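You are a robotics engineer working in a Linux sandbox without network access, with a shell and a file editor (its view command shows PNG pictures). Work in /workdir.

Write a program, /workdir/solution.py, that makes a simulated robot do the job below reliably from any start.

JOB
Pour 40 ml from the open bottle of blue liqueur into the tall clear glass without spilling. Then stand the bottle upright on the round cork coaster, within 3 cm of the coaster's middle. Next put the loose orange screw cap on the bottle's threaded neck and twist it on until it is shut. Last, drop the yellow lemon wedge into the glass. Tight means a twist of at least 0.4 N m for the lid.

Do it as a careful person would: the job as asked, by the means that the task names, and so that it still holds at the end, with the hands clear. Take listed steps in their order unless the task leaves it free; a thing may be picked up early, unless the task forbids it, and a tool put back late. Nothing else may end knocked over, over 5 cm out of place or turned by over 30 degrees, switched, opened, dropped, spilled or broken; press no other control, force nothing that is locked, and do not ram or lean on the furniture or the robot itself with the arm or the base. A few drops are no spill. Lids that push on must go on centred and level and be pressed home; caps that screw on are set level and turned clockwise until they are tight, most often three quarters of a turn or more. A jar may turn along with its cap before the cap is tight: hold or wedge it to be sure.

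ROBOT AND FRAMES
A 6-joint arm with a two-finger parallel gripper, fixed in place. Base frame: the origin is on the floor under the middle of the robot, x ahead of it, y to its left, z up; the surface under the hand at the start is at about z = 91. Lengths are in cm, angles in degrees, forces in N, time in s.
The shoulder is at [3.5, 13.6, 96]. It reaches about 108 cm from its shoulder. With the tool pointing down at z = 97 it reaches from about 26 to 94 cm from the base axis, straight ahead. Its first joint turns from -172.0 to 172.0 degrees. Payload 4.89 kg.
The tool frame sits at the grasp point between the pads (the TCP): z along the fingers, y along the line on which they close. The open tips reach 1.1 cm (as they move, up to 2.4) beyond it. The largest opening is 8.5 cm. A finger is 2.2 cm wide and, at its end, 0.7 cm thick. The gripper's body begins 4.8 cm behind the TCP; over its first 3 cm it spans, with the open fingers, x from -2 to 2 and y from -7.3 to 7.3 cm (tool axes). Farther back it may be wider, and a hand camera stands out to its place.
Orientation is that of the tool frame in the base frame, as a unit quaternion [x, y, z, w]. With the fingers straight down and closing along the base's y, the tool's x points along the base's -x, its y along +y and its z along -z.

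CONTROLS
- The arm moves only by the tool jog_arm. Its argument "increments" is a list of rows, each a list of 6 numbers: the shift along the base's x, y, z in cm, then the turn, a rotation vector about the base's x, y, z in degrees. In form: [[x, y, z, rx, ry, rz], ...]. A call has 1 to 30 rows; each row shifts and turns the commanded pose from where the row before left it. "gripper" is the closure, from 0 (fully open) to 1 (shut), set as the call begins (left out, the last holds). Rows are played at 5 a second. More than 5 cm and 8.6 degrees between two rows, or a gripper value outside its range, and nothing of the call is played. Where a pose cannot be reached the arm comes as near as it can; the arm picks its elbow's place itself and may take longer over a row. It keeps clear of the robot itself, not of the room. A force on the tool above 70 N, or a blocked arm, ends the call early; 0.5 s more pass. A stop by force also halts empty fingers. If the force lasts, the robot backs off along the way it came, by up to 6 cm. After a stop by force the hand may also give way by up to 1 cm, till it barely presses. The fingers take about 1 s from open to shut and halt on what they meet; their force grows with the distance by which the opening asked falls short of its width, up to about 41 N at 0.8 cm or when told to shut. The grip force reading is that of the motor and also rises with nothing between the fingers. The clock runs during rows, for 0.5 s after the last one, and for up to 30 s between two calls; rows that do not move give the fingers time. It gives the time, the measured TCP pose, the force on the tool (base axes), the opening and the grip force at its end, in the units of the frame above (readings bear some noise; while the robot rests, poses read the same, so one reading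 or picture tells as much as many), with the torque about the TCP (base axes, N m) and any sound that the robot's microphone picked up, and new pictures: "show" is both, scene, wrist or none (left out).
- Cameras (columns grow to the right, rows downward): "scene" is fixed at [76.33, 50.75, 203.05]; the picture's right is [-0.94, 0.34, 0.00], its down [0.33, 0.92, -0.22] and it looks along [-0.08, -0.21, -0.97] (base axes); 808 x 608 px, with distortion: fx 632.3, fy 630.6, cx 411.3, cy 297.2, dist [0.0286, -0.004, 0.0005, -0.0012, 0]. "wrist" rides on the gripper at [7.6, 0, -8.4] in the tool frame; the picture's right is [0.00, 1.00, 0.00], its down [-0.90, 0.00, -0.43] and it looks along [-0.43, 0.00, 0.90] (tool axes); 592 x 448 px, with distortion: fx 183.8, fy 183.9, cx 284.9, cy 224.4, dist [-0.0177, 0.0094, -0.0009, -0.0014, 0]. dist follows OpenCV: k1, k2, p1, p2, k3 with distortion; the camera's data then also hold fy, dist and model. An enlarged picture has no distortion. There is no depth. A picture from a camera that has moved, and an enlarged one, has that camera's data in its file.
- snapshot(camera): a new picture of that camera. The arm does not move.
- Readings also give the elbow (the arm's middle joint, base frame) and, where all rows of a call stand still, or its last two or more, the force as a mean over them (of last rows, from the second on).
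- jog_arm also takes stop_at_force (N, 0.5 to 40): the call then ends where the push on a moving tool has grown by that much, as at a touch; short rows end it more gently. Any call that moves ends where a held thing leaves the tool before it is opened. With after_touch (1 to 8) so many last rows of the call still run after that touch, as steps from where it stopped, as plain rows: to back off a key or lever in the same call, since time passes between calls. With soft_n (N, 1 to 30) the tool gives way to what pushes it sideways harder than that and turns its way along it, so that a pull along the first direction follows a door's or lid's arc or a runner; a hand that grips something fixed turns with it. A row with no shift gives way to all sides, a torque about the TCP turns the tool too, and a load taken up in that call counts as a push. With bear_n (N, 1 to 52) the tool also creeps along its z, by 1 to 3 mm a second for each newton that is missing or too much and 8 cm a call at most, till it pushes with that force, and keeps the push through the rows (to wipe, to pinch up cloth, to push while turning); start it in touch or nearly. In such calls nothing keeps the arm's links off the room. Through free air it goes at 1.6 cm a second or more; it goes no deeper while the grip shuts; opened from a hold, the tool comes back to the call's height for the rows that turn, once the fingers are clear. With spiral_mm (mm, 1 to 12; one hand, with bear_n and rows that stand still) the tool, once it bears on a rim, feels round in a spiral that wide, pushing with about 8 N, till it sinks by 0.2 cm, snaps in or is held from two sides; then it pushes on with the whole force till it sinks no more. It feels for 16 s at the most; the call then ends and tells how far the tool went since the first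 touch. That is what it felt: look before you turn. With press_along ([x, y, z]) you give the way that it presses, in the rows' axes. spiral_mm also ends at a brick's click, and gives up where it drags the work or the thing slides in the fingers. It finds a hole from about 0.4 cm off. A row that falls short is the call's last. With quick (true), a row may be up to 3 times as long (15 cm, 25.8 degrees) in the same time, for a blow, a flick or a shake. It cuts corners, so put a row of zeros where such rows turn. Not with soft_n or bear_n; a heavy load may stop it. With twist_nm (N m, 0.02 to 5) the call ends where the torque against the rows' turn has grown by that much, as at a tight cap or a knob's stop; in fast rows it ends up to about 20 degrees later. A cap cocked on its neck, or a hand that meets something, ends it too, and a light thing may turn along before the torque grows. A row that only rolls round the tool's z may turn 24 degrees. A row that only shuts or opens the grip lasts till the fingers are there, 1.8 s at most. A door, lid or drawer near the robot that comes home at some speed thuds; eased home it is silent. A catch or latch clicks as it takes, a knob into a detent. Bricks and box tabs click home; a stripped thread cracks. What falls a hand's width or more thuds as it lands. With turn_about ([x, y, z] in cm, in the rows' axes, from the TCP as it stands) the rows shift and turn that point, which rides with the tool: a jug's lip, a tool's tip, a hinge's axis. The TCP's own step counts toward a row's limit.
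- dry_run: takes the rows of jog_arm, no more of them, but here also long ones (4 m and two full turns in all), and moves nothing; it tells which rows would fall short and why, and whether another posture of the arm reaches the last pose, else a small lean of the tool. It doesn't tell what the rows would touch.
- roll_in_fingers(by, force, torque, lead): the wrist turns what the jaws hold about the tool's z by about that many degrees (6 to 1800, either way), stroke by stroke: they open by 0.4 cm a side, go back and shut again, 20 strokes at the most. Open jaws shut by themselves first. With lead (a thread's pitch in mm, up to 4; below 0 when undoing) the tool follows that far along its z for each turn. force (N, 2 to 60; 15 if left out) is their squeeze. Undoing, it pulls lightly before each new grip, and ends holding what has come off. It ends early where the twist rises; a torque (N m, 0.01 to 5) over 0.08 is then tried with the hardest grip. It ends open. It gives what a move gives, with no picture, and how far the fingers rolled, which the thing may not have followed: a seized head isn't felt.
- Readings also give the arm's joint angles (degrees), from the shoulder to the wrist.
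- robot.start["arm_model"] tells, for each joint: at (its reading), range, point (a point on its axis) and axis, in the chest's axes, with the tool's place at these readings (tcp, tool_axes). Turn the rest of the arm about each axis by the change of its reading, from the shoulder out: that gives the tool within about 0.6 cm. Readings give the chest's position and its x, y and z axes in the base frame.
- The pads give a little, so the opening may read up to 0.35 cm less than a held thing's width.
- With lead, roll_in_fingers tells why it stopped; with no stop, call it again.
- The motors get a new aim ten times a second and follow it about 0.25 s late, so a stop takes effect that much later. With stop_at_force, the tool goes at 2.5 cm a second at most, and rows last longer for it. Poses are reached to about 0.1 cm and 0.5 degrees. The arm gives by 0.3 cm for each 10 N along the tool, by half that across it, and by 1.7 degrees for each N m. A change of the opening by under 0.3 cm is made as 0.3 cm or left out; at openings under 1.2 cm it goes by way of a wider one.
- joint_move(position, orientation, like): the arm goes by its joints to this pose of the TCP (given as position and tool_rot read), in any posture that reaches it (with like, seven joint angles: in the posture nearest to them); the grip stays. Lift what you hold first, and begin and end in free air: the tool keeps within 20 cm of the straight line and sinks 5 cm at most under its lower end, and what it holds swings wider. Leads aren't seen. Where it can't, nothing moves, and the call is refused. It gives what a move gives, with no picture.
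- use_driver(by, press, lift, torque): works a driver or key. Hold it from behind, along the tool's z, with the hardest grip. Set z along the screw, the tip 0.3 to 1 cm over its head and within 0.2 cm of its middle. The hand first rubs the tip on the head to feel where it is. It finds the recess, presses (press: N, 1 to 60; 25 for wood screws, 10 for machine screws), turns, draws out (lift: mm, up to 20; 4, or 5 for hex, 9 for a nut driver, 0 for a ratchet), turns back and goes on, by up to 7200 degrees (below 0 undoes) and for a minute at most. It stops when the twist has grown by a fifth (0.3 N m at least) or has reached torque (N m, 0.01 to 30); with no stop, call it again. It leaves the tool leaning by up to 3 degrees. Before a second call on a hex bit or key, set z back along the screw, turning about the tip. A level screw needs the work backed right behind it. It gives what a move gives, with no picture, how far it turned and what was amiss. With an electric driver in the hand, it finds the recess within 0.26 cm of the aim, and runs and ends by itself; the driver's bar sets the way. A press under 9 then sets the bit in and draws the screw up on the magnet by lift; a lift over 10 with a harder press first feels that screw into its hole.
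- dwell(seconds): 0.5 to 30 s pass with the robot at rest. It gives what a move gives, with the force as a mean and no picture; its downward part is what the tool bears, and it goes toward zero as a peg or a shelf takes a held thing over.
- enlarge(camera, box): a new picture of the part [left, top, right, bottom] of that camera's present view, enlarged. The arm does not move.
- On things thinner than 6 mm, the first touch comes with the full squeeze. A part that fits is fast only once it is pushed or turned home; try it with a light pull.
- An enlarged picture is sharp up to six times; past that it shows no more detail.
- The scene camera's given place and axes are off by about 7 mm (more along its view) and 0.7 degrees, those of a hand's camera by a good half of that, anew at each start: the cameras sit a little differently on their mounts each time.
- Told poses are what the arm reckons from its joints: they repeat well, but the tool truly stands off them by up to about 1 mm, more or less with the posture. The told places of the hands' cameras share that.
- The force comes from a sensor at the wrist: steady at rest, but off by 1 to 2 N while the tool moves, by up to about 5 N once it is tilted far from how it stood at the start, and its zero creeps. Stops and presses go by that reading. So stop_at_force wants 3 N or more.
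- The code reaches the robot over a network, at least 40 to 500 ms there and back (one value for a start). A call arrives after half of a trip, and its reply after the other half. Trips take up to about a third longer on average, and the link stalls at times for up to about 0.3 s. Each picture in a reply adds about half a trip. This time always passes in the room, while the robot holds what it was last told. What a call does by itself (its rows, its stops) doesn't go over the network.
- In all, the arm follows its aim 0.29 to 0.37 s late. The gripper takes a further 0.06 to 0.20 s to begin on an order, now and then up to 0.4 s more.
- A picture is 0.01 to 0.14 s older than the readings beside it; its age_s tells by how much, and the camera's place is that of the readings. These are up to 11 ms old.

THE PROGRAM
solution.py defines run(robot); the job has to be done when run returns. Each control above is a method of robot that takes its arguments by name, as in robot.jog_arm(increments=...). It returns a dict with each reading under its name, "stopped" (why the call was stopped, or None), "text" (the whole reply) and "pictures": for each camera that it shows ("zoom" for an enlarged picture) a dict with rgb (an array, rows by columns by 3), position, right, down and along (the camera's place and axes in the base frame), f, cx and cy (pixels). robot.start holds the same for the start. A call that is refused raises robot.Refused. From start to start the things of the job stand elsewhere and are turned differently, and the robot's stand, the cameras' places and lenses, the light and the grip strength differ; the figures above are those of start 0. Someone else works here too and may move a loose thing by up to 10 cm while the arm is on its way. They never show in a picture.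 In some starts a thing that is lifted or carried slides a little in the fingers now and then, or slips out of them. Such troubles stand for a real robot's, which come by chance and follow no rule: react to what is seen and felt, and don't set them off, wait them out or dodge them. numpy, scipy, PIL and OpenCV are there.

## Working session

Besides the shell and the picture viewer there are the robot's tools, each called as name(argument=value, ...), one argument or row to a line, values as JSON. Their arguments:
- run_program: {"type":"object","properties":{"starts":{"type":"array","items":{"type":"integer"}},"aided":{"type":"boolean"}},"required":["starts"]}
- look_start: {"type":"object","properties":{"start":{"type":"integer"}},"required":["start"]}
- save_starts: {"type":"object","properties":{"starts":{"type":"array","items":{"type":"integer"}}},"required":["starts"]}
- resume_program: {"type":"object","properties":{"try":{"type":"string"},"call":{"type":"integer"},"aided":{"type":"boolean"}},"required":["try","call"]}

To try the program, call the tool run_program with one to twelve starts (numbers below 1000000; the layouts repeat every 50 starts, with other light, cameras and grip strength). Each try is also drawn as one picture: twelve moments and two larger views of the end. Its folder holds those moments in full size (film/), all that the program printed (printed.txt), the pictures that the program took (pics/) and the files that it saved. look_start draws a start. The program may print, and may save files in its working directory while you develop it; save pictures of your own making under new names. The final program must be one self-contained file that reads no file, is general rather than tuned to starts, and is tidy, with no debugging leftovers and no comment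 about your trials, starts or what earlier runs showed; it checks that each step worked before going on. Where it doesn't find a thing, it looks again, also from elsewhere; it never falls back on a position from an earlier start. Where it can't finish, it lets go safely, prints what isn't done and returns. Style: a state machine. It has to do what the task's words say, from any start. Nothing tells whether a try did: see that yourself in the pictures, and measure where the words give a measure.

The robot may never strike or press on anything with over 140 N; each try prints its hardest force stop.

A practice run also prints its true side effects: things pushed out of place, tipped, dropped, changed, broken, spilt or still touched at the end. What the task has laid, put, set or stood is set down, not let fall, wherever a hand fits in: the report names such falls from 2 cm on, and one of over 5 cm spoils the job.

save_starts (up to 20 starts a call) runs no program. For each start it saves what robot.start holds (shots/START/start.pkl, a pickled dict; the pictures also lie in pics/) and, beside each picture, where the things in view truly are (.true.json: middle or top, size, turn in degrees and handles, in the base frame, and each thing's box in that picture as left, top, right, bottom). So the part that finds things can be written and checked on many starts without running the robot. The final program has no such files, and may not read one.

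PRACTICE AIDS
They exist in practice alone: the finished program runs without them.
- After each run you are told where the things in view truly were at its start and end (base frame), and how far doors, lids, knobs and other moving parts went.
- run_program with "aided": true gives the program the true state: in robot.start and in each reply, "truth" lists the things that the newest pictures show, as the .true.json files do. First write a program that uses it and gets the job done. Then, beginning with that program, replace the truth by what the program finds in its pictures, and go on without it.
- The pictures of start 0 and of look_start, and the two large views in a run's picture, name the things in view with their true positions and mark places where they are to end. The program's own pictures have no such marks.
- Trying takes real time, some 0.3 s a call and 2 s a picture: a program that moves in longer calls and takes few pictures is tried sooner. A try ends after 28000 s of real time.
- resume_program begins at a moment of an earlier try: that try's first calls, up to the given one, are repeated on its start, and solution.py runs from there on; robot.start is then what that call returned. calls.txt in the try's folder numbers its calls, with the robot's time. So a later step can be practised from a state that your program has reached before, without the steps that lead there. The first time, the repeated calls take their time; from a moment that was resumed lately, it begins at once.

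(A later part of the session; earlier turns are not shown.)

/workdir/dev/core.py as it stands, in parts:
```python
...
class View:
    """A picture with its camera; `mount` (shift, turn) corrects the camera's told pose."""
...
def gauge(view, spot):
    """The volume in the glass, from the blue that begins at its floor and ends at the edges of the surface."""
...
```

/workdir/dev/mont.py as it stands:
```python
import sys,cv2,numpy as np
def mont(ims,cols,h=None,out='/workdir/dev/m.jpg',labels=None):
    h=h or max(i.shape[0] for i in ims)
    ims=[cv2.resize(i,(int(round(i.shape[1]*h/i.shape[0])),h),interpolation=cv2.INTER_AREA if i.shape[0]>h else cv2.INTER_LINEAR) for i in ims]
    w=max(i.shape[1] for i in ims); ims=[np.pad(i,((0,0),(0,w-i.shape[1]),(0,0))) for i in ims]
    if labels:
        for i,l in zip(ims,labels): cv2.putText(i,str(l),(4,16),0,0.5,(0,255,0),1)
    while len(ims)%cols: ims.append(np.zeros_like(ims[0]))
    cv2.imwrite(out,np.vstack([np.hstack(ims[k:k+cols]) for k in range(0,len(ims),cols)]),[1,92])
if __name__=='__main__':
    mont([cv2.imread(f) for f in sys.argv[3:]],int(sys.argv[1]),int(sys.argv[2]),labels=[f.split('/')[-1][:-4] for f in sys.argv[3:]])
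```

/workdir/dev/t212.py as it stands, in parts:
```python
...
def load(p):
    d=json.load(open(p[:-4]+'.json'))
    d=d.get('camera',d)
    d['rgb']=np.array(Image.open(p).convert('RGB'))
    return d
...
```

run_program(
  starts=[320,370,420,283,333,318,281,282,284,285,287,288],
)

```text
start 320: the program ran to its end; ended at 292 s after 138 calls; force stops 0; side effects: none; picture: runs/078_start320/film.png
truly, at the start (base frame, cm): blue curacao bottle middle [82.7, 46.6, 105.9], turned 129.0 degrees; tall glass middle [72.4, 43.0, 98.5], turned 146.0 degrees; coaster middle [76.9, 19.7, 91.3], turned -43.0 degrees; lemon wedge middle [84.7, -5.4, 91.9], turned 102.0 degrees; lid middle [60.8, 11.3, 92.2], turned -135.0 degrees
truly, at the end (base frame, cm): blue curacao bottle middle [76.9, 19.3, 106.5], turned 62.0 degrees; tall glass middle [72.4, 43.0, 98.5], turned 146.0 degrees; coaster middle [76.9, 19.7, 91.3], turned -47.0 degrees; lemon wedge middle [71.8, 43.8, 93.3], turned 122.0 degrees; lid middle [76.9, 19.3, 120.5], turned -31.0 degrees
truly, parts that move: top bar sink unit drawer slides from 0 (shut) to 475 (open) mm: 0 at the start, 0 to 0 on the way, 0 at the end
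The glass holds 38.4 ml.
The cap is tight at 0.64 N m.
All done.

start 370: the program ran to its end; ended at 273 s after 129 calls; force stops 0; side effects: none; picture: runs/078_start370/film.png
truly, at the start (base frame, cm): blue curacao bottle middle [82.7, 46.6, 105.9], turned 129.0 degrees; tall glass middle [72.4, 43.0, 98.5], turned 146.0 degrees; coaster middle [76.9, 19.7, 91.3], turned -43.0 degrees; lemon wedge middle [84.7, -5.4, 91.9], turned 102.0 degrees
truly, at the end (base frame, cm): blue curacao bottle middle [76.8, 19.2, 106.5], turned 56.0 degrees; tall glass middle [72.4, 43.0, 98.5], turned 146.0 degrees; coaster middle [76.9, 19.6, 91.3], turned -47.0 degrees; lemon wedge middle [72.1, 43.7, 93.2], turned 113.0 degrees; lid middle [76.8, 19.2, 120.5], turned -72.0 degrees
truly, parts that move: top bar sink unit drawer slides from 0 (shut) to 475 (open) mm: 0 at the start, 0 to 0 on the way, 0 at the end
The glass holds 38.2 ml.
The cap is tight at 0.59 N m.
All done.

start 420: the program ran to its end; ended at 413 s after 212 calls; force stops 0; side effects: spare blue tipped; spilled 173 ml or g; something was spilt; picture: runs/078_start420/film.png
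truly, at the start (base frame, cm): blue curacao bottle middle [82.7, 46.6, 105.9], turned 129.0 degrees; tall glass middle [72.4, 43.0, 98.5], turned 146.0 degrees; coaster middle [76.9, 19.7, 91.3], turned -43.0 degrees; lemon wedge middle [84.7, -5.4, 91.9], turned 102.0 degrees
truly, at the end (base frame, cm): blue curacao bottle middle [58.2, 46.2, 94.7], turned 13.0 degrees; tall glass middle [72.4, 43.0, 98.5], turned 146.0 degrees; coaster middle [76.9, 19.7, 91.3], turned -43.0 degrees; lemon wedge middle [84.7, -5.4, 91.9], turned 102.0 degrees
truly, parts that move: top bar sink unit drawer slides from 0 (shut) to 475 (open) mm: 0 at the start, 0 to 0 on the way, 0 at the end
line_up: a pose is out of reach
line_up: a pose is out of reach
line_up: a pose is out of reach
line_up: a pose is out of reach
line_up: a pose is out of reach
line_up: a pose is out of reach
line_up: the bottle is not in the fingers
recover: the bottle is nowhere to be seen
seek: the bottle is nowhere to be seen
seek: the bottle is nowhere to be seen
seek: the bottle is nowhere to be seen
Not done: pour the measure; stand the bottle on the coaster; put the cap on; twist the cap tight; drop the lemon wedge into the glass

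start 283: the program ran to its end; ended at 315 s after 153 calls; force stops 0; side effects: none; picture: runs/078_start283/film.png
truly, at the start (base frame, cm): blue curacao bottle middle [42.2, 24.3, 105.9], turned -147.0 degrees; tall glass middle [56.8, 15.1, 98.5], turned -166.0 degrees; coaster middle [66.3, 25.0, 91.3], turned -160.0 degrees; lemon wedge middle [76.7, 16.4, 91.9], turned -74.0 degrees
truly, at the end (base frame, cm): blue curacao bottle middle [66.4, 24.5, 106.5], turned 66.0 degrees; tall glass middle [56.8, 15.1, 98.5], turned -166.0 degrees; coaster middle [66.3, 25.0, 91.3], turned -163.0 degrees; lemon wedge middle [56.2, 16.0, 93.3], turned 116.0 degrees
truly, parts that move: top bar sink unit drawer slides from 0 (shut) to 475 (open) mm: 0 at the start, 0 to 0 on the way, 0 at the end
The glass holds 38.6 ml.
The cap is tight at 0.49 N m.
All done.

start 333: the program ran to its end; ended at 324 s after 154 calls; force stops 0; side effects: none; picture: runs/078_start333/film.png
truly, at the start (base frame, cm): blue curacao bottle middle [42.2, 24.3, 105.9], turned -147.0 degrees; tall glass middle [56.8, 15.1, 98.5], turned -166.0 degrees; coaster middle [66.3, 25.0, 91.3], turned -160.0 degrees; lemon wedge middle [76.7, 16.4, 91.9], turned -74.0 degrees
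truly, at the end (base frame, cm): blue curacao bottle middle [66.2, 24.9, 106.5], turned 66.0 degrees; tall glass middle [56.8, 15.1, 98.5], turned -166.0 degrees; coaster middle [66.3, 25.1, 91.3], turned -164.0 degrees; lemon wedge middle [56.1, 15.6, 93.3], turned 127.0 degrees
truly, parts that move: top bar sink unit drawer slides from 0 (shut) to 475 (open) mm: 0 at the start, 0 to 0 on the way, 0 at the end
The glass holds 44.1 ml.
The cap is tight at 0.65 N m.
All done.

start 318: the program ran to its end; ended at 266 s after 134 calls; force stops 0; side effects: none; picture: runs/078_start318/film.png
truly, at the start (base frame, cm): blue curacao bottle middle [48.9, 57.0, 105.9], turned 72.0 degrees; tall glass middle [40.4, 26.9, 98.5], turned -180.0 degrees; coaster middle [25.7, 36.5, 91.3], turned 34.0 degrees; lemon wedge middle [73.9, -12.9, 91.9], turned -115.0 degrees
truly, at the end (base frame, cm): blue curacao bottle middle [25.8, 36.5, 106.5], turned 154.0 degrees; tall glass middle [40.4, 26.9, 98.5], turned -180.0 degrees; coaster middle [25.8, 36.5, 91.3], turned 30.0 degrees; lemon wedge middle [40.9, 26.8, 93.1], turned 133.0 degrees; lid middle [25.8, 36.5, 120.5], turned 86.0 degrees
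truly, parts that move: top bar sink unit drawer slides from 0 (shut) to 475 (open) mm: 0 at the start, 0 to 0 on the way, 0 at the end; second bar sink unit drawer slides from 0 (shut) to 475 (open) mm: 0 at the start, 0 to 0 on the way, 0 at the end
The glass holds 39.1 ml.
The cap is tight at 0.52 N m.
All done.

start 281: the program ran to its end; ended at 332 s after 157 calls; force stops 0; side effects: none; picture: runs/078_start281/film.png
truly, at the start (base frame, cm): blue curacao bottle middle [65.5, 51.0, 105.9], turned 86.0 degrees; tall glass middle [93.3, 26.2, 98.5], turned -81.0 degrees; coaster middle [47.4, 22.7, 91.3], turned -162.0 degrees; lemon wedge middle [105.7, 19.2, 91.9], turned 59.0 degrees
truly, at the end (base frame, cm): blue curacao bottle middle [47.2, 23.4, 106.5], turned 134.0 degrees; tall glass middle [93.3, 26.2, 98.5], turned -81.0 degrees; coaster middle [47.4, 22.7, 91.3], turned -164.0 degrees; lime wedge middle [98.8, 13.8, 91.9], turned -135.0 degrees
truly, parts that move: top bar sink unit drawer slides from 0 (shut) to 475 (open) mm: 0 at the start, 0 to 0 on the way, 0 at the end; second bar sink unit drawer slides from 0 (shut) to 475 (open) mm: 0 at the start, 0 to 0 on the way, 0 at the end
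shift_lemon: the arm was held up
The bottle has slid in the fingers: taking it afresh.
The glass holds 39.2 ml.
The cap is tight at 0.56 N m.
All done.

start 282: the program ran to its end; ended at 299 s after 147 calls; force stops 0; side effects: none; picture: runs/078_start282/film.png
truly, at the start (base frame, cm): blue curacao bottle middle [54.5, 72.1, 105.9], turned 88.0 degrees; tall glass middle [76.4, 41.4, 98.5], turned -144.0 degrees; coaster middle [53.7, 42.4, 91.3], turned 125.0 degrees; lemon wedge middle [79.5, 33.6, 91.9], turned -89.0 degrees
truly, at the end (base frame, cm): blue curacao bottle middle [45.3, 41.4, 106.5], turned 12.0 degrees; tall glass middle [76.4, 41.4, 98.5], turned -144.0 degrees; coaster middle [45.5, 41.8, 91.3], turned 120.0 degrees; lid middle [45.3, 41.4, 120.5], turned 65.0 degrees; lime wedge middle [79.2, 13.8, 91.9], turned -135.0 degrees
truly, parts that move: top bar sink unit drawer slides from 0 (shut) to 475 (open) mm: 0 at the start, 0 to 0 on the way, 0 at the end; second bar sink unit drawer slides from 0 (shut) to 475 (open) mm: 0 at the start, 0 to 0 on the way, 0 at the end
The glass holds 39.7 ml.
The cap is tight at 0.51 N m.
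All done.

start 284: the program ran to its end; ended at 323 s after 134 calls; force stops 0; side effects: none; picture: runs/078_start284/film.png
truly, at the start (base frame, cm): blue curacao bottle middle [60.0, 60.9, 105.9], turned -61.0 degrees; tall glass middle [98.6, 40.3, 98.5], turned 37.0 degrees; coaster middle [44.3, 35.5, 91.3], turned -82.0 degrees; lemon wedge middle [76.0, 4.3, 91.9], turned 147.0 degrees
truly, at the end (base frame, cm): blue curacao bottle middle [44.3, 35.3, 106.5], turned -129.0 degrees; tall glass middle [98.6, 40.3, 98.5], turned 37.0 degrees; coaster middle [44.3, 35.5, 91.3], turned -85.0 degrees
truly, parts that move: top bar sink unit drawer slides from 0 (shut) to 475 (open) mm: 0 at the start, 0 to 0 on the way, 0 at the end; second bar sink unit drawer slides from 0 (shut) to 475 (open) mm: 0 at the start, 0 to 0 on the way, 0 at the end
The glass holds 40.3 ml.
The cap is tight at 0.57 N m.
All done.

start 285: the program ran to its end; ended at 288 s after 139 calls; force stops 0; side effects: none; picture: runs/078_start285/film.png
truly, at the start (base frame, cm): blue curacao bottle middle [74.8, 20.2, 105.9], turned -60.0 degrees; tall glass middle [93.2, 32.5, 98.5], turned -24.0 degrees; coaster middle [60.7, 33.9, 91.3], turned 122.0 degrees; lemon wedge middle [69.2, -0.5, 91.9], turned 161.0 degrees
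truly, at the end (base frame, cm): blue curacao bottle middle [63.1, 39.9, 106.5], turned -63.0 degrees; tall glass middle [93.2, 32.5, 98.5], turned -24.0 degrees; coaster middle [63.3, 40.2, 91.3], turned 113.0 degrees; lemon wedge middle [92.8, 32.7, 93.1], turned -170.0 degrees
truly, parts that move: top bar sink unit drawer slides from 0 (shut) to 475 (open) mm: 0 at the start, 0 to 0 on the way, 0 at the end; second bar sink unit drawer slides from 0 (shut) to 475 (open) mm: 0 at the start, 0 to 0 on the way, 0 at the end
The glass holds 40.4 ml.
The cap is tight at 0.52 N m.
All done.

start 287: the program ran to its end; ended at 324 s after 151 calls; force stops 0; side effects: none; picture: runs/078_start287/film.png
truly, at the start (base frame, cm): blue curacao bottle middle [61.4, 25.1, 105.9], turned 105.0 degrees; tall glass middle [73.7, 16.0, 98.5], turned 117.0 degrees; coaster middle [44.2, 35.9, 91.3], turned -171.0 degrees; lemon wedge middle [85.3, -17.1, 91.9], turned -177.0 degrees
truly, at the end (base frame, cm): blue curacao bottle middle [49.5, 44.3, 106.5], turned 119.0 degrees; tall glass middle [73.7, 16.0, 98.5], turned 117.0 degrees; coaster middle [49.4, 44.2, 91.3], turned -171.0 degrees; lid middle [49.5, 44.3, 120.5], turned 50.0 degrees
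truly, parts that move: top bar sink unit drawer slides from 0 (shut) to 475 (open) mm: 0 at the start, 0 to 0 on the way, 0 at the end; second bar sink unit drawer slides from 0 (shut) to 475 (open) mm: 0 at the start, 0 to 0 on the way, 0 at the end
The glass holds 39.6 ml.
The cap is tight at 0.56 N m.
All done.

start 288: the program ran to its end; ended at 320 s after 155 calls; force stops 0; side effects: none; picture: runs/078_start288/film.png
truly, at the start (base frame, cm): blue curacao bottle middle [52.7, 56.1, 105.9], turned -172.0 degrees; tall glass middle [84.1, 30.2, 98.5], turned -105.0 degrees; coaster middle [51.8, 33.9, 91.3], turned 25.0 degrees; lemon wedge middle [83.4, -9.0, 91.9], turned 57.0 degrees
truly, at the end (base frame, cm): blue curacao bottle middle [47.0, 40.2, 106.5], turned 107.0 degrees; tall glass middle [84.1, 30.2, 98.5], turned -105.0 degrees; coaster middle [47.1, 40.3, 91.3], turned 20.0 degrees; lemon wedge middle [83.0, 30.0, 93.3], turned 42.0 degrees; lime wedge middle [96.6, 11.6, 91.9], turned -135.0 degrees
truly, parts that move: top bar sink unit drawer slides from 0 (shut) to 475 (open) mm: 0 at the start, 0 to 0 on the way, 0 at the end; second bar sink unit drawer slides from 0 (shut) to 475 (open) mm: 0 at the start, 0 to 0 on the way, 0 at the end
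The bottle has slid in the fingers: taking it afresh.
The glass holds 41.7 ml.
The cap is tight at 0.55 N m.
All done.
```

View /workdir/runs/078_start420/film.png

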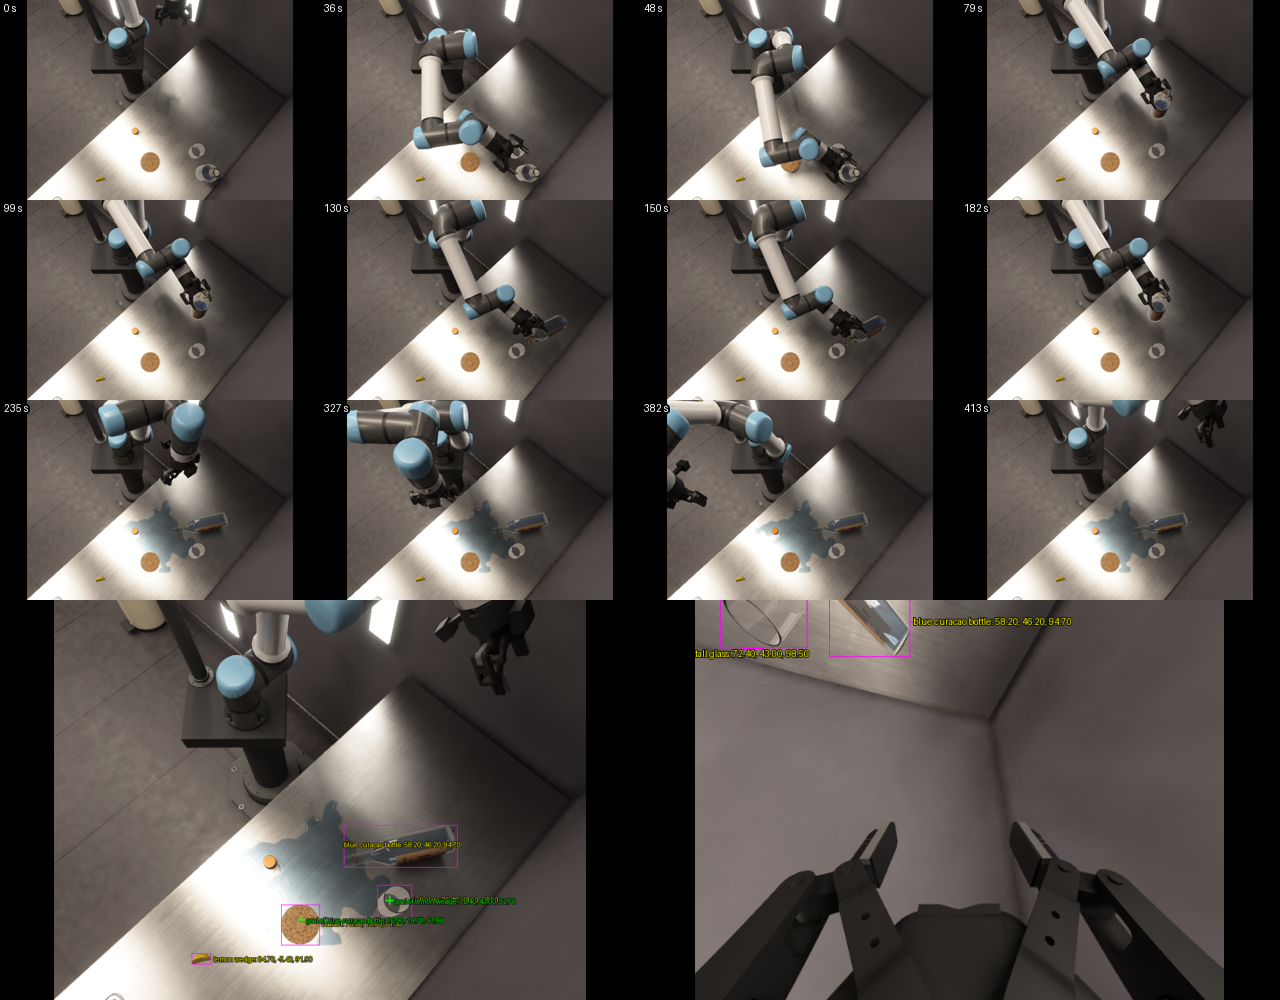

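```bash
cd /workdir/runs/078_start420; ls pics | grep png | tr '\n' ' '; echo; awk '{printf "%s:%s:%s ",$1,$2,substr($4,1,3)}' calls.txt
```

```text
000_scene.png 000_wrist.png 003_zoom.png 005_zoom.png 009_zoom.png 012_zoom.png 014_zoom.png 022_scene.png 023_zoom.png 027_scene.png 030_scene.png 032_wrist.png 035_wrist.png 038_scene.png 042_zoom.png 047_scene.png 049_scene.png 053_zoom.png 058_scene.png 060_scene.png 064_zoom.png 069_scene.png 071_scene.png 075_zoom.png 080_scene.png 082_scene.png 085_zoom.png 091_scene.png 093_scene.png 096_zoom.png 101_scene.png 103_scene.png 109_zoom.png 111_zoom.png 112_zoom.png 114_zoom.png 117_zoom.png 118_zoom.png 119_zoom.png 120_zoom.png 121_zoom.png 126_zoom.png 128_zoom.png 130_zoom.png 133_zoom.png 135_zoom.png 137_zoom.png 140_zoom.png 142_zoom.png 144_zoom.png 146_scene.png 147_zoom.png 148_zoom.png 149_zoom.png 150_zoom.png 152_zoom.png 153_zoom.png 154_zoom.png 155_zoom.png 156_zoom.png 158_zoom.png 161_zoom.png 163_zoom.png 165_zoom.png 167_zoom.png 170_zoom.png 172_zoom.png 174_zoom.png 176_zoom.png 178_scene.png 179_zoom.png 180_zoom.png 181_zoom.png 182_zoom.png 184_zoom.png 185_zoom.png 186_zoom.png 187_zoom.png 188_zoom.png 190_zoom.png 193_zoom.png 195_zoom.png 197_zoom.png 199_zoom.png 202_zoom.png 204_zoom.png 206_zoom.png 208_zoom.png 210_scene.png 211_zoom.png 212_zoom.png 213_zoom.png 214_zoom.png 216_zoom.png 217_zoom.png 218_zoom.png 219_zoom.png 220_zoom.png 222_zoom.png 224_zoom.png 227_zoom.png 229_zoom.png 231_zoom.png 233_zoom.png 235_zoom.png 238_zoom.png 240_zoom.png 242_scene.png 
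1:6.2:jog 2:6.7:enl 3:9.7:jog 4:10.3:enl 5:13.4:jog 6:15.3:jog 7:15.8:enl 8:18.7:jog 9:19.2:enl 10:22.7:jog 11:23.2:enl 12:26.2:jog 13:31.2:jog 14:33.1:joi 15:36.3:jog 16:36.8:sna 17:37.5:enl 18:40.3:jog 19:41.8:dwe 20:42.2:sna 21:45.6:jog 22:47.1:dwe 23:47.6:sna 24:50.8:jog 25:51.2:sna 26:55.3:jog 27:55.8:sna 28:61.3:jog 29:61.8:sna 30:66.2:jog 31:69.4:jog 32:69.9:enl 33:73.2:jog 34:77.5:jog 35:78.9:dwe 36:79.5:sna 37:81.8:jog 38:82.3:sna 39:86.7:jog 40:89.7:jog 41:90.2:enl 42:93.3:jog 43:97.4:jog 44:98.9:dwe 45:99.3:sna 46:101.7:jog 47:102.2:sna 48:106.8:jog 49:109.9:jog 50:110.4:enl 51:113.6:jog 52:117.8:jog 53:119.3:dwe 54:119.7:sna 55:122.1:jog 56:122.6:sna 57:127.0:jog 58:130.0:jog 59:130.5:enl 60:133.7:jog 61:137.8:jog 62:139.2:dwe 63:139.7:sna 64:142.1:jog 65:142.6:sna 66:147.0:jog 67:150.0:jog 68:150.4:enl 69:153.6:jog 70:157.8:jog 71:159.3:dwe 72:159.7:sna 73:162.1:jog 74:162.5:sna 75:166.9:jog 76:169.8:jog 77:170.3:enl 78:173.5:jog 79:177.6:jog 80:179.1:dwe 81:179.5:sna 82:181.9:jog 83:182.4:sna 84:186.8:jog 85:190.4:jog 86:191.9:dwe 87:194.2:jog 88:194.7:enl 89:198.3:jog 90:198.8:enl 91:199.5:enl 92:202.3:jog 93:202.8:enl 94:206.6:jog 95:207.0:enl 96:207.8:enl 97:208.5:enl 98:209.2:enl 99:209.9:enl 100:215.4:jog 101:217.2:joi 102:222.3:jog 103:222.8:enl 104:226.4:jog 105:226.8:enl 106:230.2:jog 107:230.6:enl 108:234.9:jog 109:235.3:enl 110:238.7:jog 111:239.1:enl 112:243.9:jog 113:244.4:enl 114:247.9:jog 115:248.4:enl 116:253.1:jog 117:253.5:enl 118:257.0:jog 119:257.6:enl 120:259.3:dwe 121:259.7:sna 122:260.5:enl 123:261.2:enl 124:261.9:enl 125:262.6:enl 126:265.4:jog 127:265.9:enl 128:266.6:enl 129:267.4:enl 130:268.2:enl 131:268.9:enl 132:272.8:jog 133:273.3:enl 134:276.8:jog 135:277.4:enl 136:280.7:jog 137:281.2:enl 138:285.6:jog 139:286.1:enl 140:289.4:jog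 141:289.9:enl 142:294.7:jog 143:295.2:enl 144:298.7:jog 145:299.1:enl 146:303.9:jog 147:304.3:enl 148:307.8:jog 149:308.3:enl 150:310.0:dwe 151:310.4:sna 152:311.3:enl 153:312.0:enl 154:312.8:enl 155:313.5:enl 156:316.2:jog 157:316.6:enl 158:317.3:enl 159:318.1:enl 160:318.8:enl 161:319.5:enl 162:323.4:jog 163:323.8:enl 164:327.3:jog 165:327.8:enl 166:331.1:jog 167:331.5:enl 168:335.9:jog 169:336.3:enl 170:339.6:jog 171:340.1:enl 172:344.8:jog 173:345.3:enl 174:348.8:jog 175:349.2:enl 176:353.9:jog 177:354.6:enl 178:358.0:jog 179:358.5:enl 180:360.3:dwe 181:360.8:sna 182:361.5:enl 183:362.3:enl 184:363.0:enl 185:363.7:enl 186:366.5:jog 187:366.9:enl 188:367.6:enl 189:368.5:enl 190:369.2:enl 191:370.0:enl 192:373.8:jog 193:374.3:enl 194:377.8:jog 195:378.3:enl 196:381.6:jog 197:382.1:enl 198:386.4:jog 199:386.9:enl 200:390.1:jog 201:390.6:enl 202:395.4:jog 203:395.8:enl 204:399.3:jog 205:399.8:enl 206:404.5:jog 207:405.0:enl 208:408.5:jog 209:408.9:enl 210:410.6:dwe 211:411.1:sna 212:412.8:dwe 
```

```bash
cd /workdir/dev; P=../runs/078_start420/pics; python mont.py 4 330 $P/032_wrist.png $P/035_wrist.png $P/042_zoom.png $P/053_zoom.png $P/064_zoom.png $P/075_zoom.png $P/085_zoom.png $P/096_zoom.png $P/038_scene.png $P/049_scene.png $P/082_scene.png $P/103_scene.png; grep -n "def bottle_pattern" -A14 src/c_vision.py; grep -n "def find_collar" -A24 src/c_vision.py
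```

```text
239:def bottle_pattern(view, place, axes):
240-    """The tints of the label and the liqueur of the upright bottle in a hand at that pose."""
241-    up, across = np.meshgrid(np.arange(-4.5, 7, 0.1), np.arange(-2.5, 2.5, 0.1))
242-    return blur(tints(view.colours(place + up[..., None] * UP + across[..., None] * axes[:, 1]))[0], 2).ravel()
243-
244-
245-def gauge(view, spot):
246-    """The volume in the glass, from the blue that begins at its floor and ends at the edges of the surface."""
247-    heights, toward = np.arange(-0.2, 5.8, 0.02), azimuth_of(view.place[:2] - spot)
248-    arc = BORE_RADIUS * np.array([heading(toward + off) for off in range(-35, 36)])
249-
250-    def rises(wall):
251-        """How the blue and the lightness grow up a part of the wall."""
252-        logs = np.log(blur(view.colours(wall + heights[:, None, None] * UP), 1.0) + 8)
253-        rise = np.pad(np.sort(logs[8:] - logs[:-8], 1)[:, 11:-11].mean(1), ((4, 4), (0, 0)))
216:def find_collar(view, middle, axes, shifts):
217-    """The one among the shifts that lays a ring, square to axes[:, 0], on the bottle's orange collar; or None."""
218-    warm = blur(tints(view.rgb)[0], 1.0)
219-    angles = np.radians(np.arange(0, 360, 10))
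220-    ring = np.column_stack([0 * angles, np.cos(angles), np.sin(angles)]) @ axes.T
221-    points = middle + shifts.reshape(-1, 1, 3) + (COLLAR_RADIUS - 0.13) * ring
222-    width = int(0.8 * view.focal[0] / norm(middle - view.place)) | 1
223-    thin = cv2.morphologyEx(warm, cv2.MORPH_TOPHAT, cv2.getStructuringElement(cv2.MORPH_ELLIPSE, (width, width)))
224-    pixels = view.pixels(points).astype(np.float32)
225-    score = cv2.remap(np.clip(thin / 0.15, 0, 1), pixels, None, cv2.INTER_LINEAR).mean(1)
226-    weights = np.maximum(score - 0.92 * score.max(), 0)
227-    return weights @ shifts.reshape(-1, 3) / weights.sum() if score.max() > 0.5 else None
228-
229-
230-def find_neck(view, spot, base):
231-    """The axis of the standing bottle, to a millimetre, from a close-up of its collar; or None."""
232-    shifts = level_grid((0, 0), 3.0, 0.1, -COUNTER)
233-    shift = find_collar(view, at(spot, base + (COLLAR_FOOT + COLLAR_TOP) / 2), level(0), shifts)
234-    if shift is None:
235-        return None
236-    return fit_round(view, spot + shift[:2], COLLAR_RADIUS, base + COLLAR_FOOT, base + COLLAR_TOP, (0.4, 0.3))[0]
237-
238-
239-def bottle_pattern(view, place, axes):
240-    """The tints of the label and the liqueur of the upright bottle in a hand at that pose."""
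```

View /workdir/dev/m.jpg

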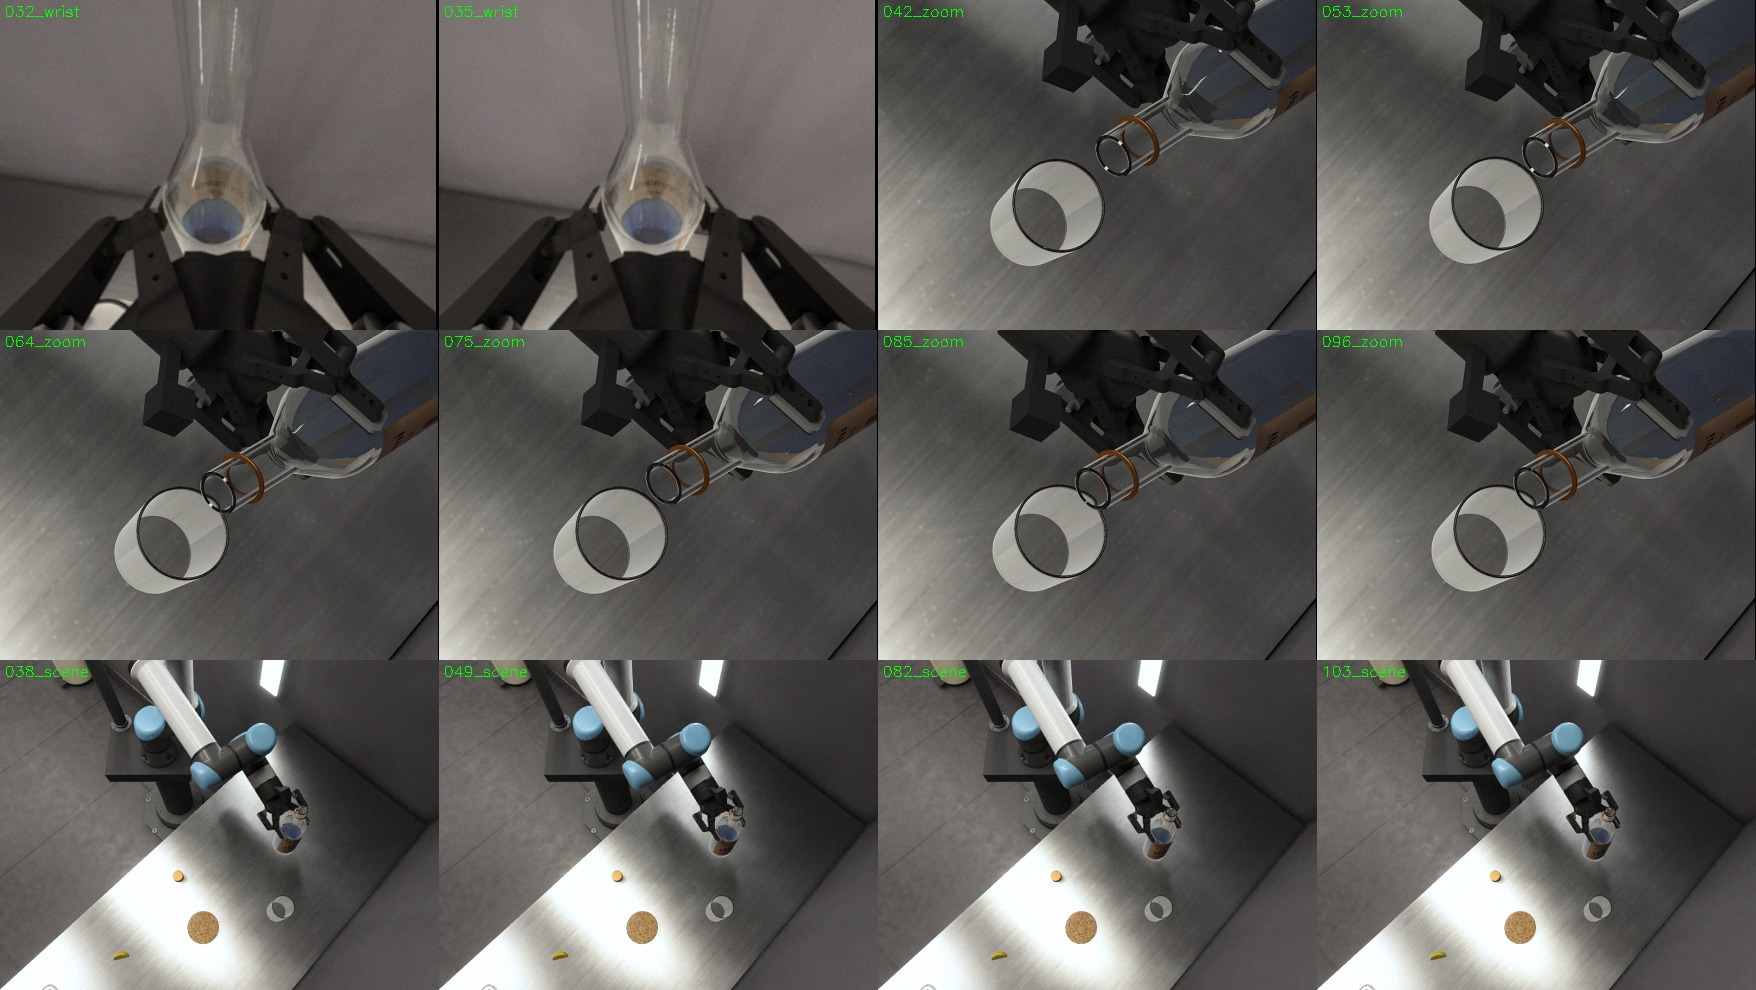

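```bash
cd /workdir/dev; cat t212.py | head -20; ls ../runs/078_start333/pics | grep png | tr '\n' ' '; for s in 282 285 287 288; do ls ../runs/078_start$s/film | tr '\n' ' '; echo; done
python - <<'E'
import cv2,glob,numpy as np
rows=[]
for s in (282,285,287,288):
    fs=sorted(glob.glob('/workdir/runs/078_start%d/film/*.png'%s))[:8]
    r=[]
    for f in fs:
        im=cv2.imread(f); h,w=im.shape[:2]
        im=cv2.resize(im,(266,200),interpolation=cv2.INTER_AREA)[:, 20:246]; cv2.putText(im,'%d %s'%(s,f.split('_')[-1][:-4]),(3,14),0,0.45,(0,255,0),1); r.append(im)
    rows.append(np.hstack(r))
cv2.imwrite('m.jpg',np.vstack(rows))
E
```

```text
import sys, json, glob, numpy as np, cv2
from PIL import Image
import core
from core import *
def load(p):
    d=json.load(open(p[:-4]+'.json'))
    d=d.get('camera',d)
    d['rgb']=np.array(Image.open(p).convert('RGB'))
    return d
if __name__=='__main__':
    print(open('../runs/064_start212/pics/001_zoom.json').read())
    print(open('../runs/064_start212/pics/000_scene.json').read())
000_scene.png 000_wrist.png 003_zoom.png 005_zoom.png 009_zoom.png 011_zoom.png 014_zoom.png 018_scene.png 019_zoom.png 022_scene.png 025_scene.png 027_wrist.png 030_wrist.png 032_scene.png 036_zoom.png 041_zoom.png 044_zoom.png 049_zoom.png 052_zoom.png 057_zoom.png 060_zoom.png 065_zoom.png 068_zoom.png 073_zoom.png 076_zoom.png 081_zoom.png 083_zoom.png 088_zoom.png 096_zoom.png 102_zoom.png 106_scene.png 107_zoom.png 110_scene.png 113_scene.png 115_wrist.png 117_wrist.png 119_zoom.png 125_zoom.png 126_scene.png 132_zoom.png 137_zoom.png 142_zoom.png 143_zoom.png 154_zoom.png 166_zoom.png 168_scene.png 171_zoom.png 181_zoom.png 185_zoom.png 00_0s.png 01_22s.png 02_48s.png 03_55s.png 04_71s.png 05_98s.png 06_118s.png 07_151s.png 08_173s.png 09_209s.png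 10_261s.png 11_299s.png 
00_0s.png 01_20s.png 02_40s.png 03_55s.png 04_70s.png 05_93s.png 06_111s.png 07_144s.png 08_166s.png 09_198s.png 10_251s.png 11_288s.png 
00_0s.png 01_20s.png 02_42s.png 03_57s.png 04_80s.png 05_97s.png 06_122s.png 07_146s.png 08_189s.png 09_218s.png 10_276s.png 11_324s.png 
00_0s.png 01_27s.png 02_49s.png 03_63s.png 04_80s.png 05_96s.png 06_122s.png 07_156s.png 08_187s.png 09_223s.png 10_280s.png 11_320s.png 
```

View /workdir/dev/m.jpg

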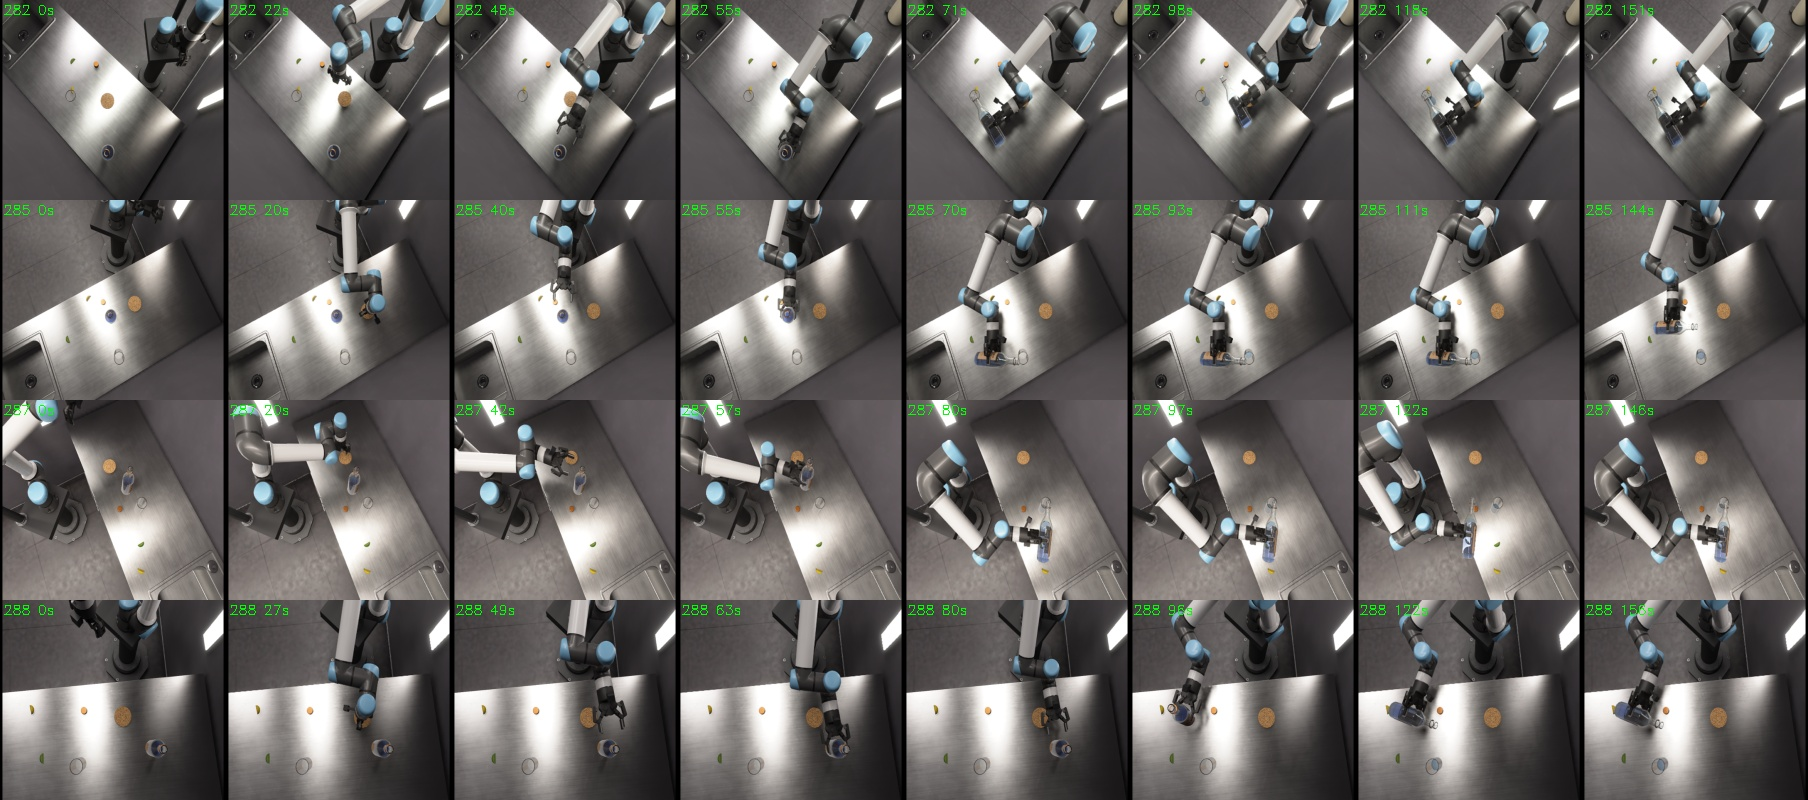

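```bash
cd /workdir/dev; P=../runs/078_start333/pics; python mont.py 7 190 $P/{036,044,052,060,068,076,083}_zoom.png $P/{041,049,057,065,073,081,088}_zoom.png $P/{096,102,107,119,125}_zoom.png $P/{115,117}_wrist.png; python - <<'E'
from t212 import *
P='/workdir/runs/078_start333/pics/'
for n in (41,49,57,65,73,81,88):
    print(n, round(gauge(View(load(P+'%03d_zoom.png'%n),np.zeros(6)),np.array([56.8,15.1])),1))
E
awk '{printf "%s:%s:%s ",$1,$2,substr($4,1,3)}' ../runs/078_start333/calls.txt | cut -c1-1400
```

```text
1:5.7:jog 2:5.9:enl 3:8.6:jog 4:8.8:enl 5:11.5:jog 6:13.1:jog 7:13.3:enl 8:16.0:jog 9:16.1:enl 10:18.6:jog 11:18.8:enl 12:21.6:jog 13:26.5:jog 14:26.7:sna 15:27.0:enl 16:29.4:jog 17:30.5:dwe 18:30.7:sna 19:33.7:jog 20:34.9:dwe 21:35.0:sna 22:37.0:jog 23:37.2:sna 24:40.9:jog 25:41.1:sna 26:44.4:jog 27:44.6:sna 28:48.5:jog 29:51.1:jog 30:51.3:enl 31:53.8:jog 32:56.8:jog 33:59.4:jog 34:59.6:enl 35:62.5:jog 36:62.6:enl 37:65.2:jog 38:68.2:jog 39:70.7:jog 40:70.9:enl 41:73.7:jog 42:73.9:enl 43:76.5:jog 44:80.3:jog 45:82.8:jog 46:83.0:enl 47:85.9:jog 48:86.1:enl 49:88.7:jog 50:92.1:jog 51:94.7:jog 52:94.9:enl 53:97.7:jog 54:97.9:enl 55:100.5:jog 56:103.3:jog 57:105.9:jog 58:106.0:enl 59:108.9:jog 60:109.1:enl 61:111.7:jog 62:114.9:jog 63:117.5:jog 64:117.7:enl 65:120.6:jog 66:120.8:enl 67:123.4:jog 68:127.2:jog 69:129.8:jog 70:130.0:enl 71:132.0:jog 72:135.8:jog 73:140.8:jog 74:142.3:joi 75:146.0:jog 76:146.2:enl 77:149.9:jog 78:151.8:jog 79:154.3:jog 80:156.5:jog 81:156.7:enl 82:158.6:jog 83:161.0:jog 84:161.2:sna 85:161.5:enl 86:164.2:jog 87:165.4:dwe 88:165.6:sna 89:168.6:jog 90:169.8:dwe 91:170.0:sna 92:172.1:jog 93:172.3:sna 94:176.0:jog 95:176.2:sna 96:178.3:jog 97:178.5:enl 98:182.4:jog 99:184.2:jog 100:186.8:jog 101:189.4:jog 102:189.6:enl 103:189.9:sna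 104:192.7:jog 105:199.2:jog 106:200.7:joi 107:205.9:jog 108:206.1:enl 109:207.8:jog 110:211.3:jog 111:213.3:jog 112:213.4:enTraceback (most recent call last):
  File "<stdin>", line 4, in <module>
  File "/workdir/dev/core.py", line 890, in gauge
    dbg("gauge %.2f floor %.3f near %.3f far %.3f" % (heights[surface], floor.max(), near[surface], far[surface]))
    ^^^
NameError: name 'dbg' is not defined
```

View /workdir/dev/m.jpg

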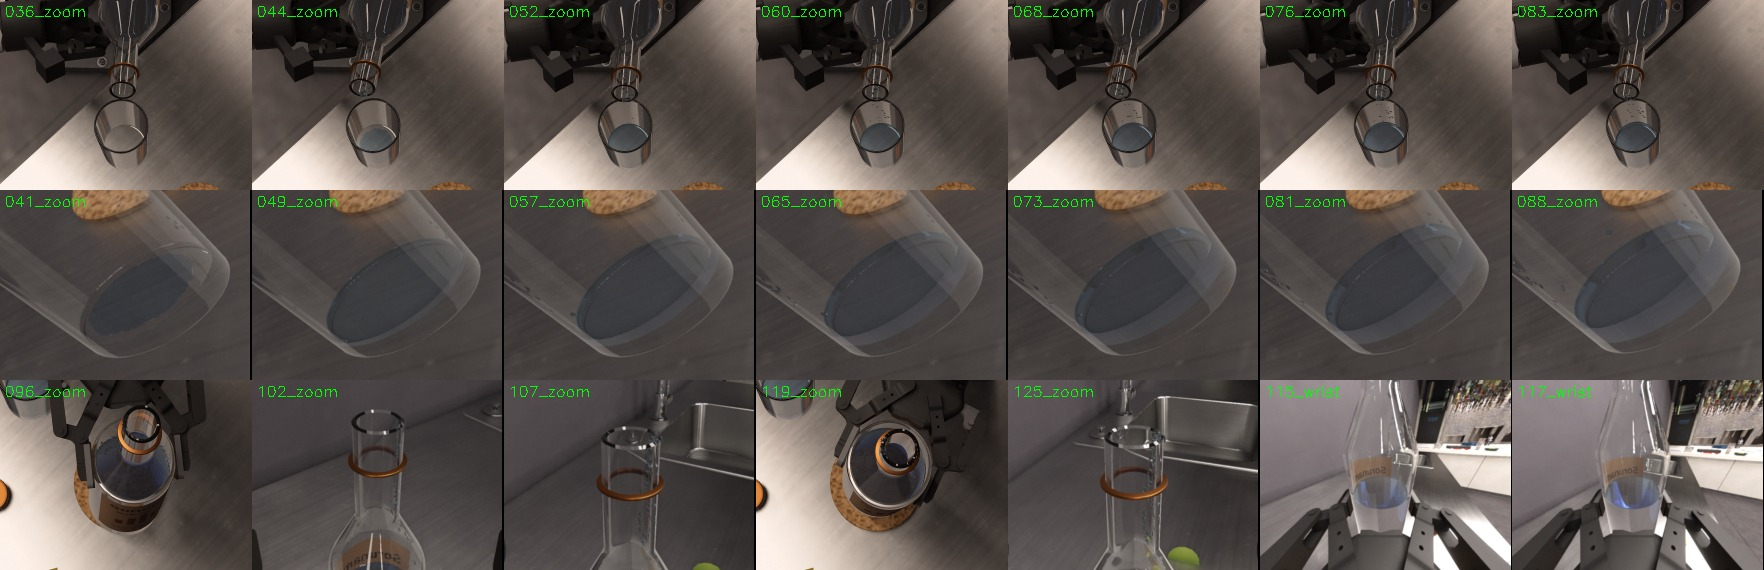

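```bash
cd /workdir/dev; python - <<'E'
from t212 import *
core.dbg=lambda *a:print('    ',*a)
P='/workdir/runs/078_start333/pics/'
for n in (41,49,57,65,73,81,88):
    print(n, round(gauge(View(load(P+'%03d_zoom.png'%n),np.zeros(6)),np.array([56.8,15.1])),1))
E
sed -n '/^def gauge/,/^def holds_wedge/p' src/c_vision.py; P=../runs/078_start333/pics; python mont.py 3 448 $P/{073,081,088}_zoom.png
```

```text
     gauge 1.08 floor 0.004 near 0.014 far 0.068
41 3.5
     gauge 2.00 floor 0.080 near 0.169 far 0.132
49 8.1
     gauge 2.42 floor 0.079 near 0.161 far 0.132
57 17.7
     gauge 2.66 floor 0.082 near 0.148 far 0.134
65 24.9
     gauge 3.04 floor 0.078 near 0.141 far 0.134
73 33.0
     gauge 3.18 floor 0.077 near 0.137 far 0.135
81 37.1
     gauge 3.42 floor 0.076 near 0.131 far 0.134
88 43.1
def gauge(view, spot):
    """The volume in the glass, from the blue that begins at its floor and ends at the edges of the surface."""
    heights, toward = np.arange(-0.2, 5.8, 0.02), azimuth_of(view.place[:2] - spot)
    arc = BORE_RADIUS * np.array([heading(toward + off) for off in range(-35, 36)])

    def rises(wall):
        """How the blue and the lightness grow up a part of the wall."""
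        logs = np.log(blur(view.colours(wall + heights[:, None, None] * UP), 1.0) + 8)
        rise = np.pad(np.sort(logs[8:] - logs[:-8], 1)[:, 11:-11].mean(1), ((4, 4), (0, 0)))
        return rise[:, 2] - rise[:, 0], rise.mean(1)

    def edges(aside):
        axis = at(spot, 0) + aside * heading(toward + 90)
        (blue, light), (far_blue, _) = rises(axis + arc), rises(axis - arc)
        return blue, np.maximum(-light, 0), maximum_filter1d(np.maximum(-far_blue, 0), 7)

    def middle(profile, index):
        inside = abs(heights - heights[index]) < 0.15
        return np.average(heights[inside], weights=np.maximum(profile[inside] - profile[inside].max() / 2, 1e-9))

    blue, near, far = max(map(edges, np.arange(-9, 10) / 10), key=lambda found: (found[1] * found[2]).max())
    surface = (near * far).argmax()
    floor = blue * (abs(heights - GLASS_FLOOR) < 1.0) * (heights < heights[surface] - 0.12)
    dbg("gauge %.2f floor %.3f near %.3f far %.3f" % (heights[surface], floor.max(), near[surface], far[surface]))
    if floor.max() < 0.02 or near[surface] < 0.03 or far[surface] < 0.04:
        return FILM if min(blue.max(), far.max()) > 0.045 else 0.0
    depth = middle(near, surface) - middle(blue, (floor > 0.6 * floor.max()).argmax() + 2)
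    return max(np.pi * BORE_RADIUS ** 2 * (depth - MENISCUS), FILM)


def holds_wedge(view, spot):
```

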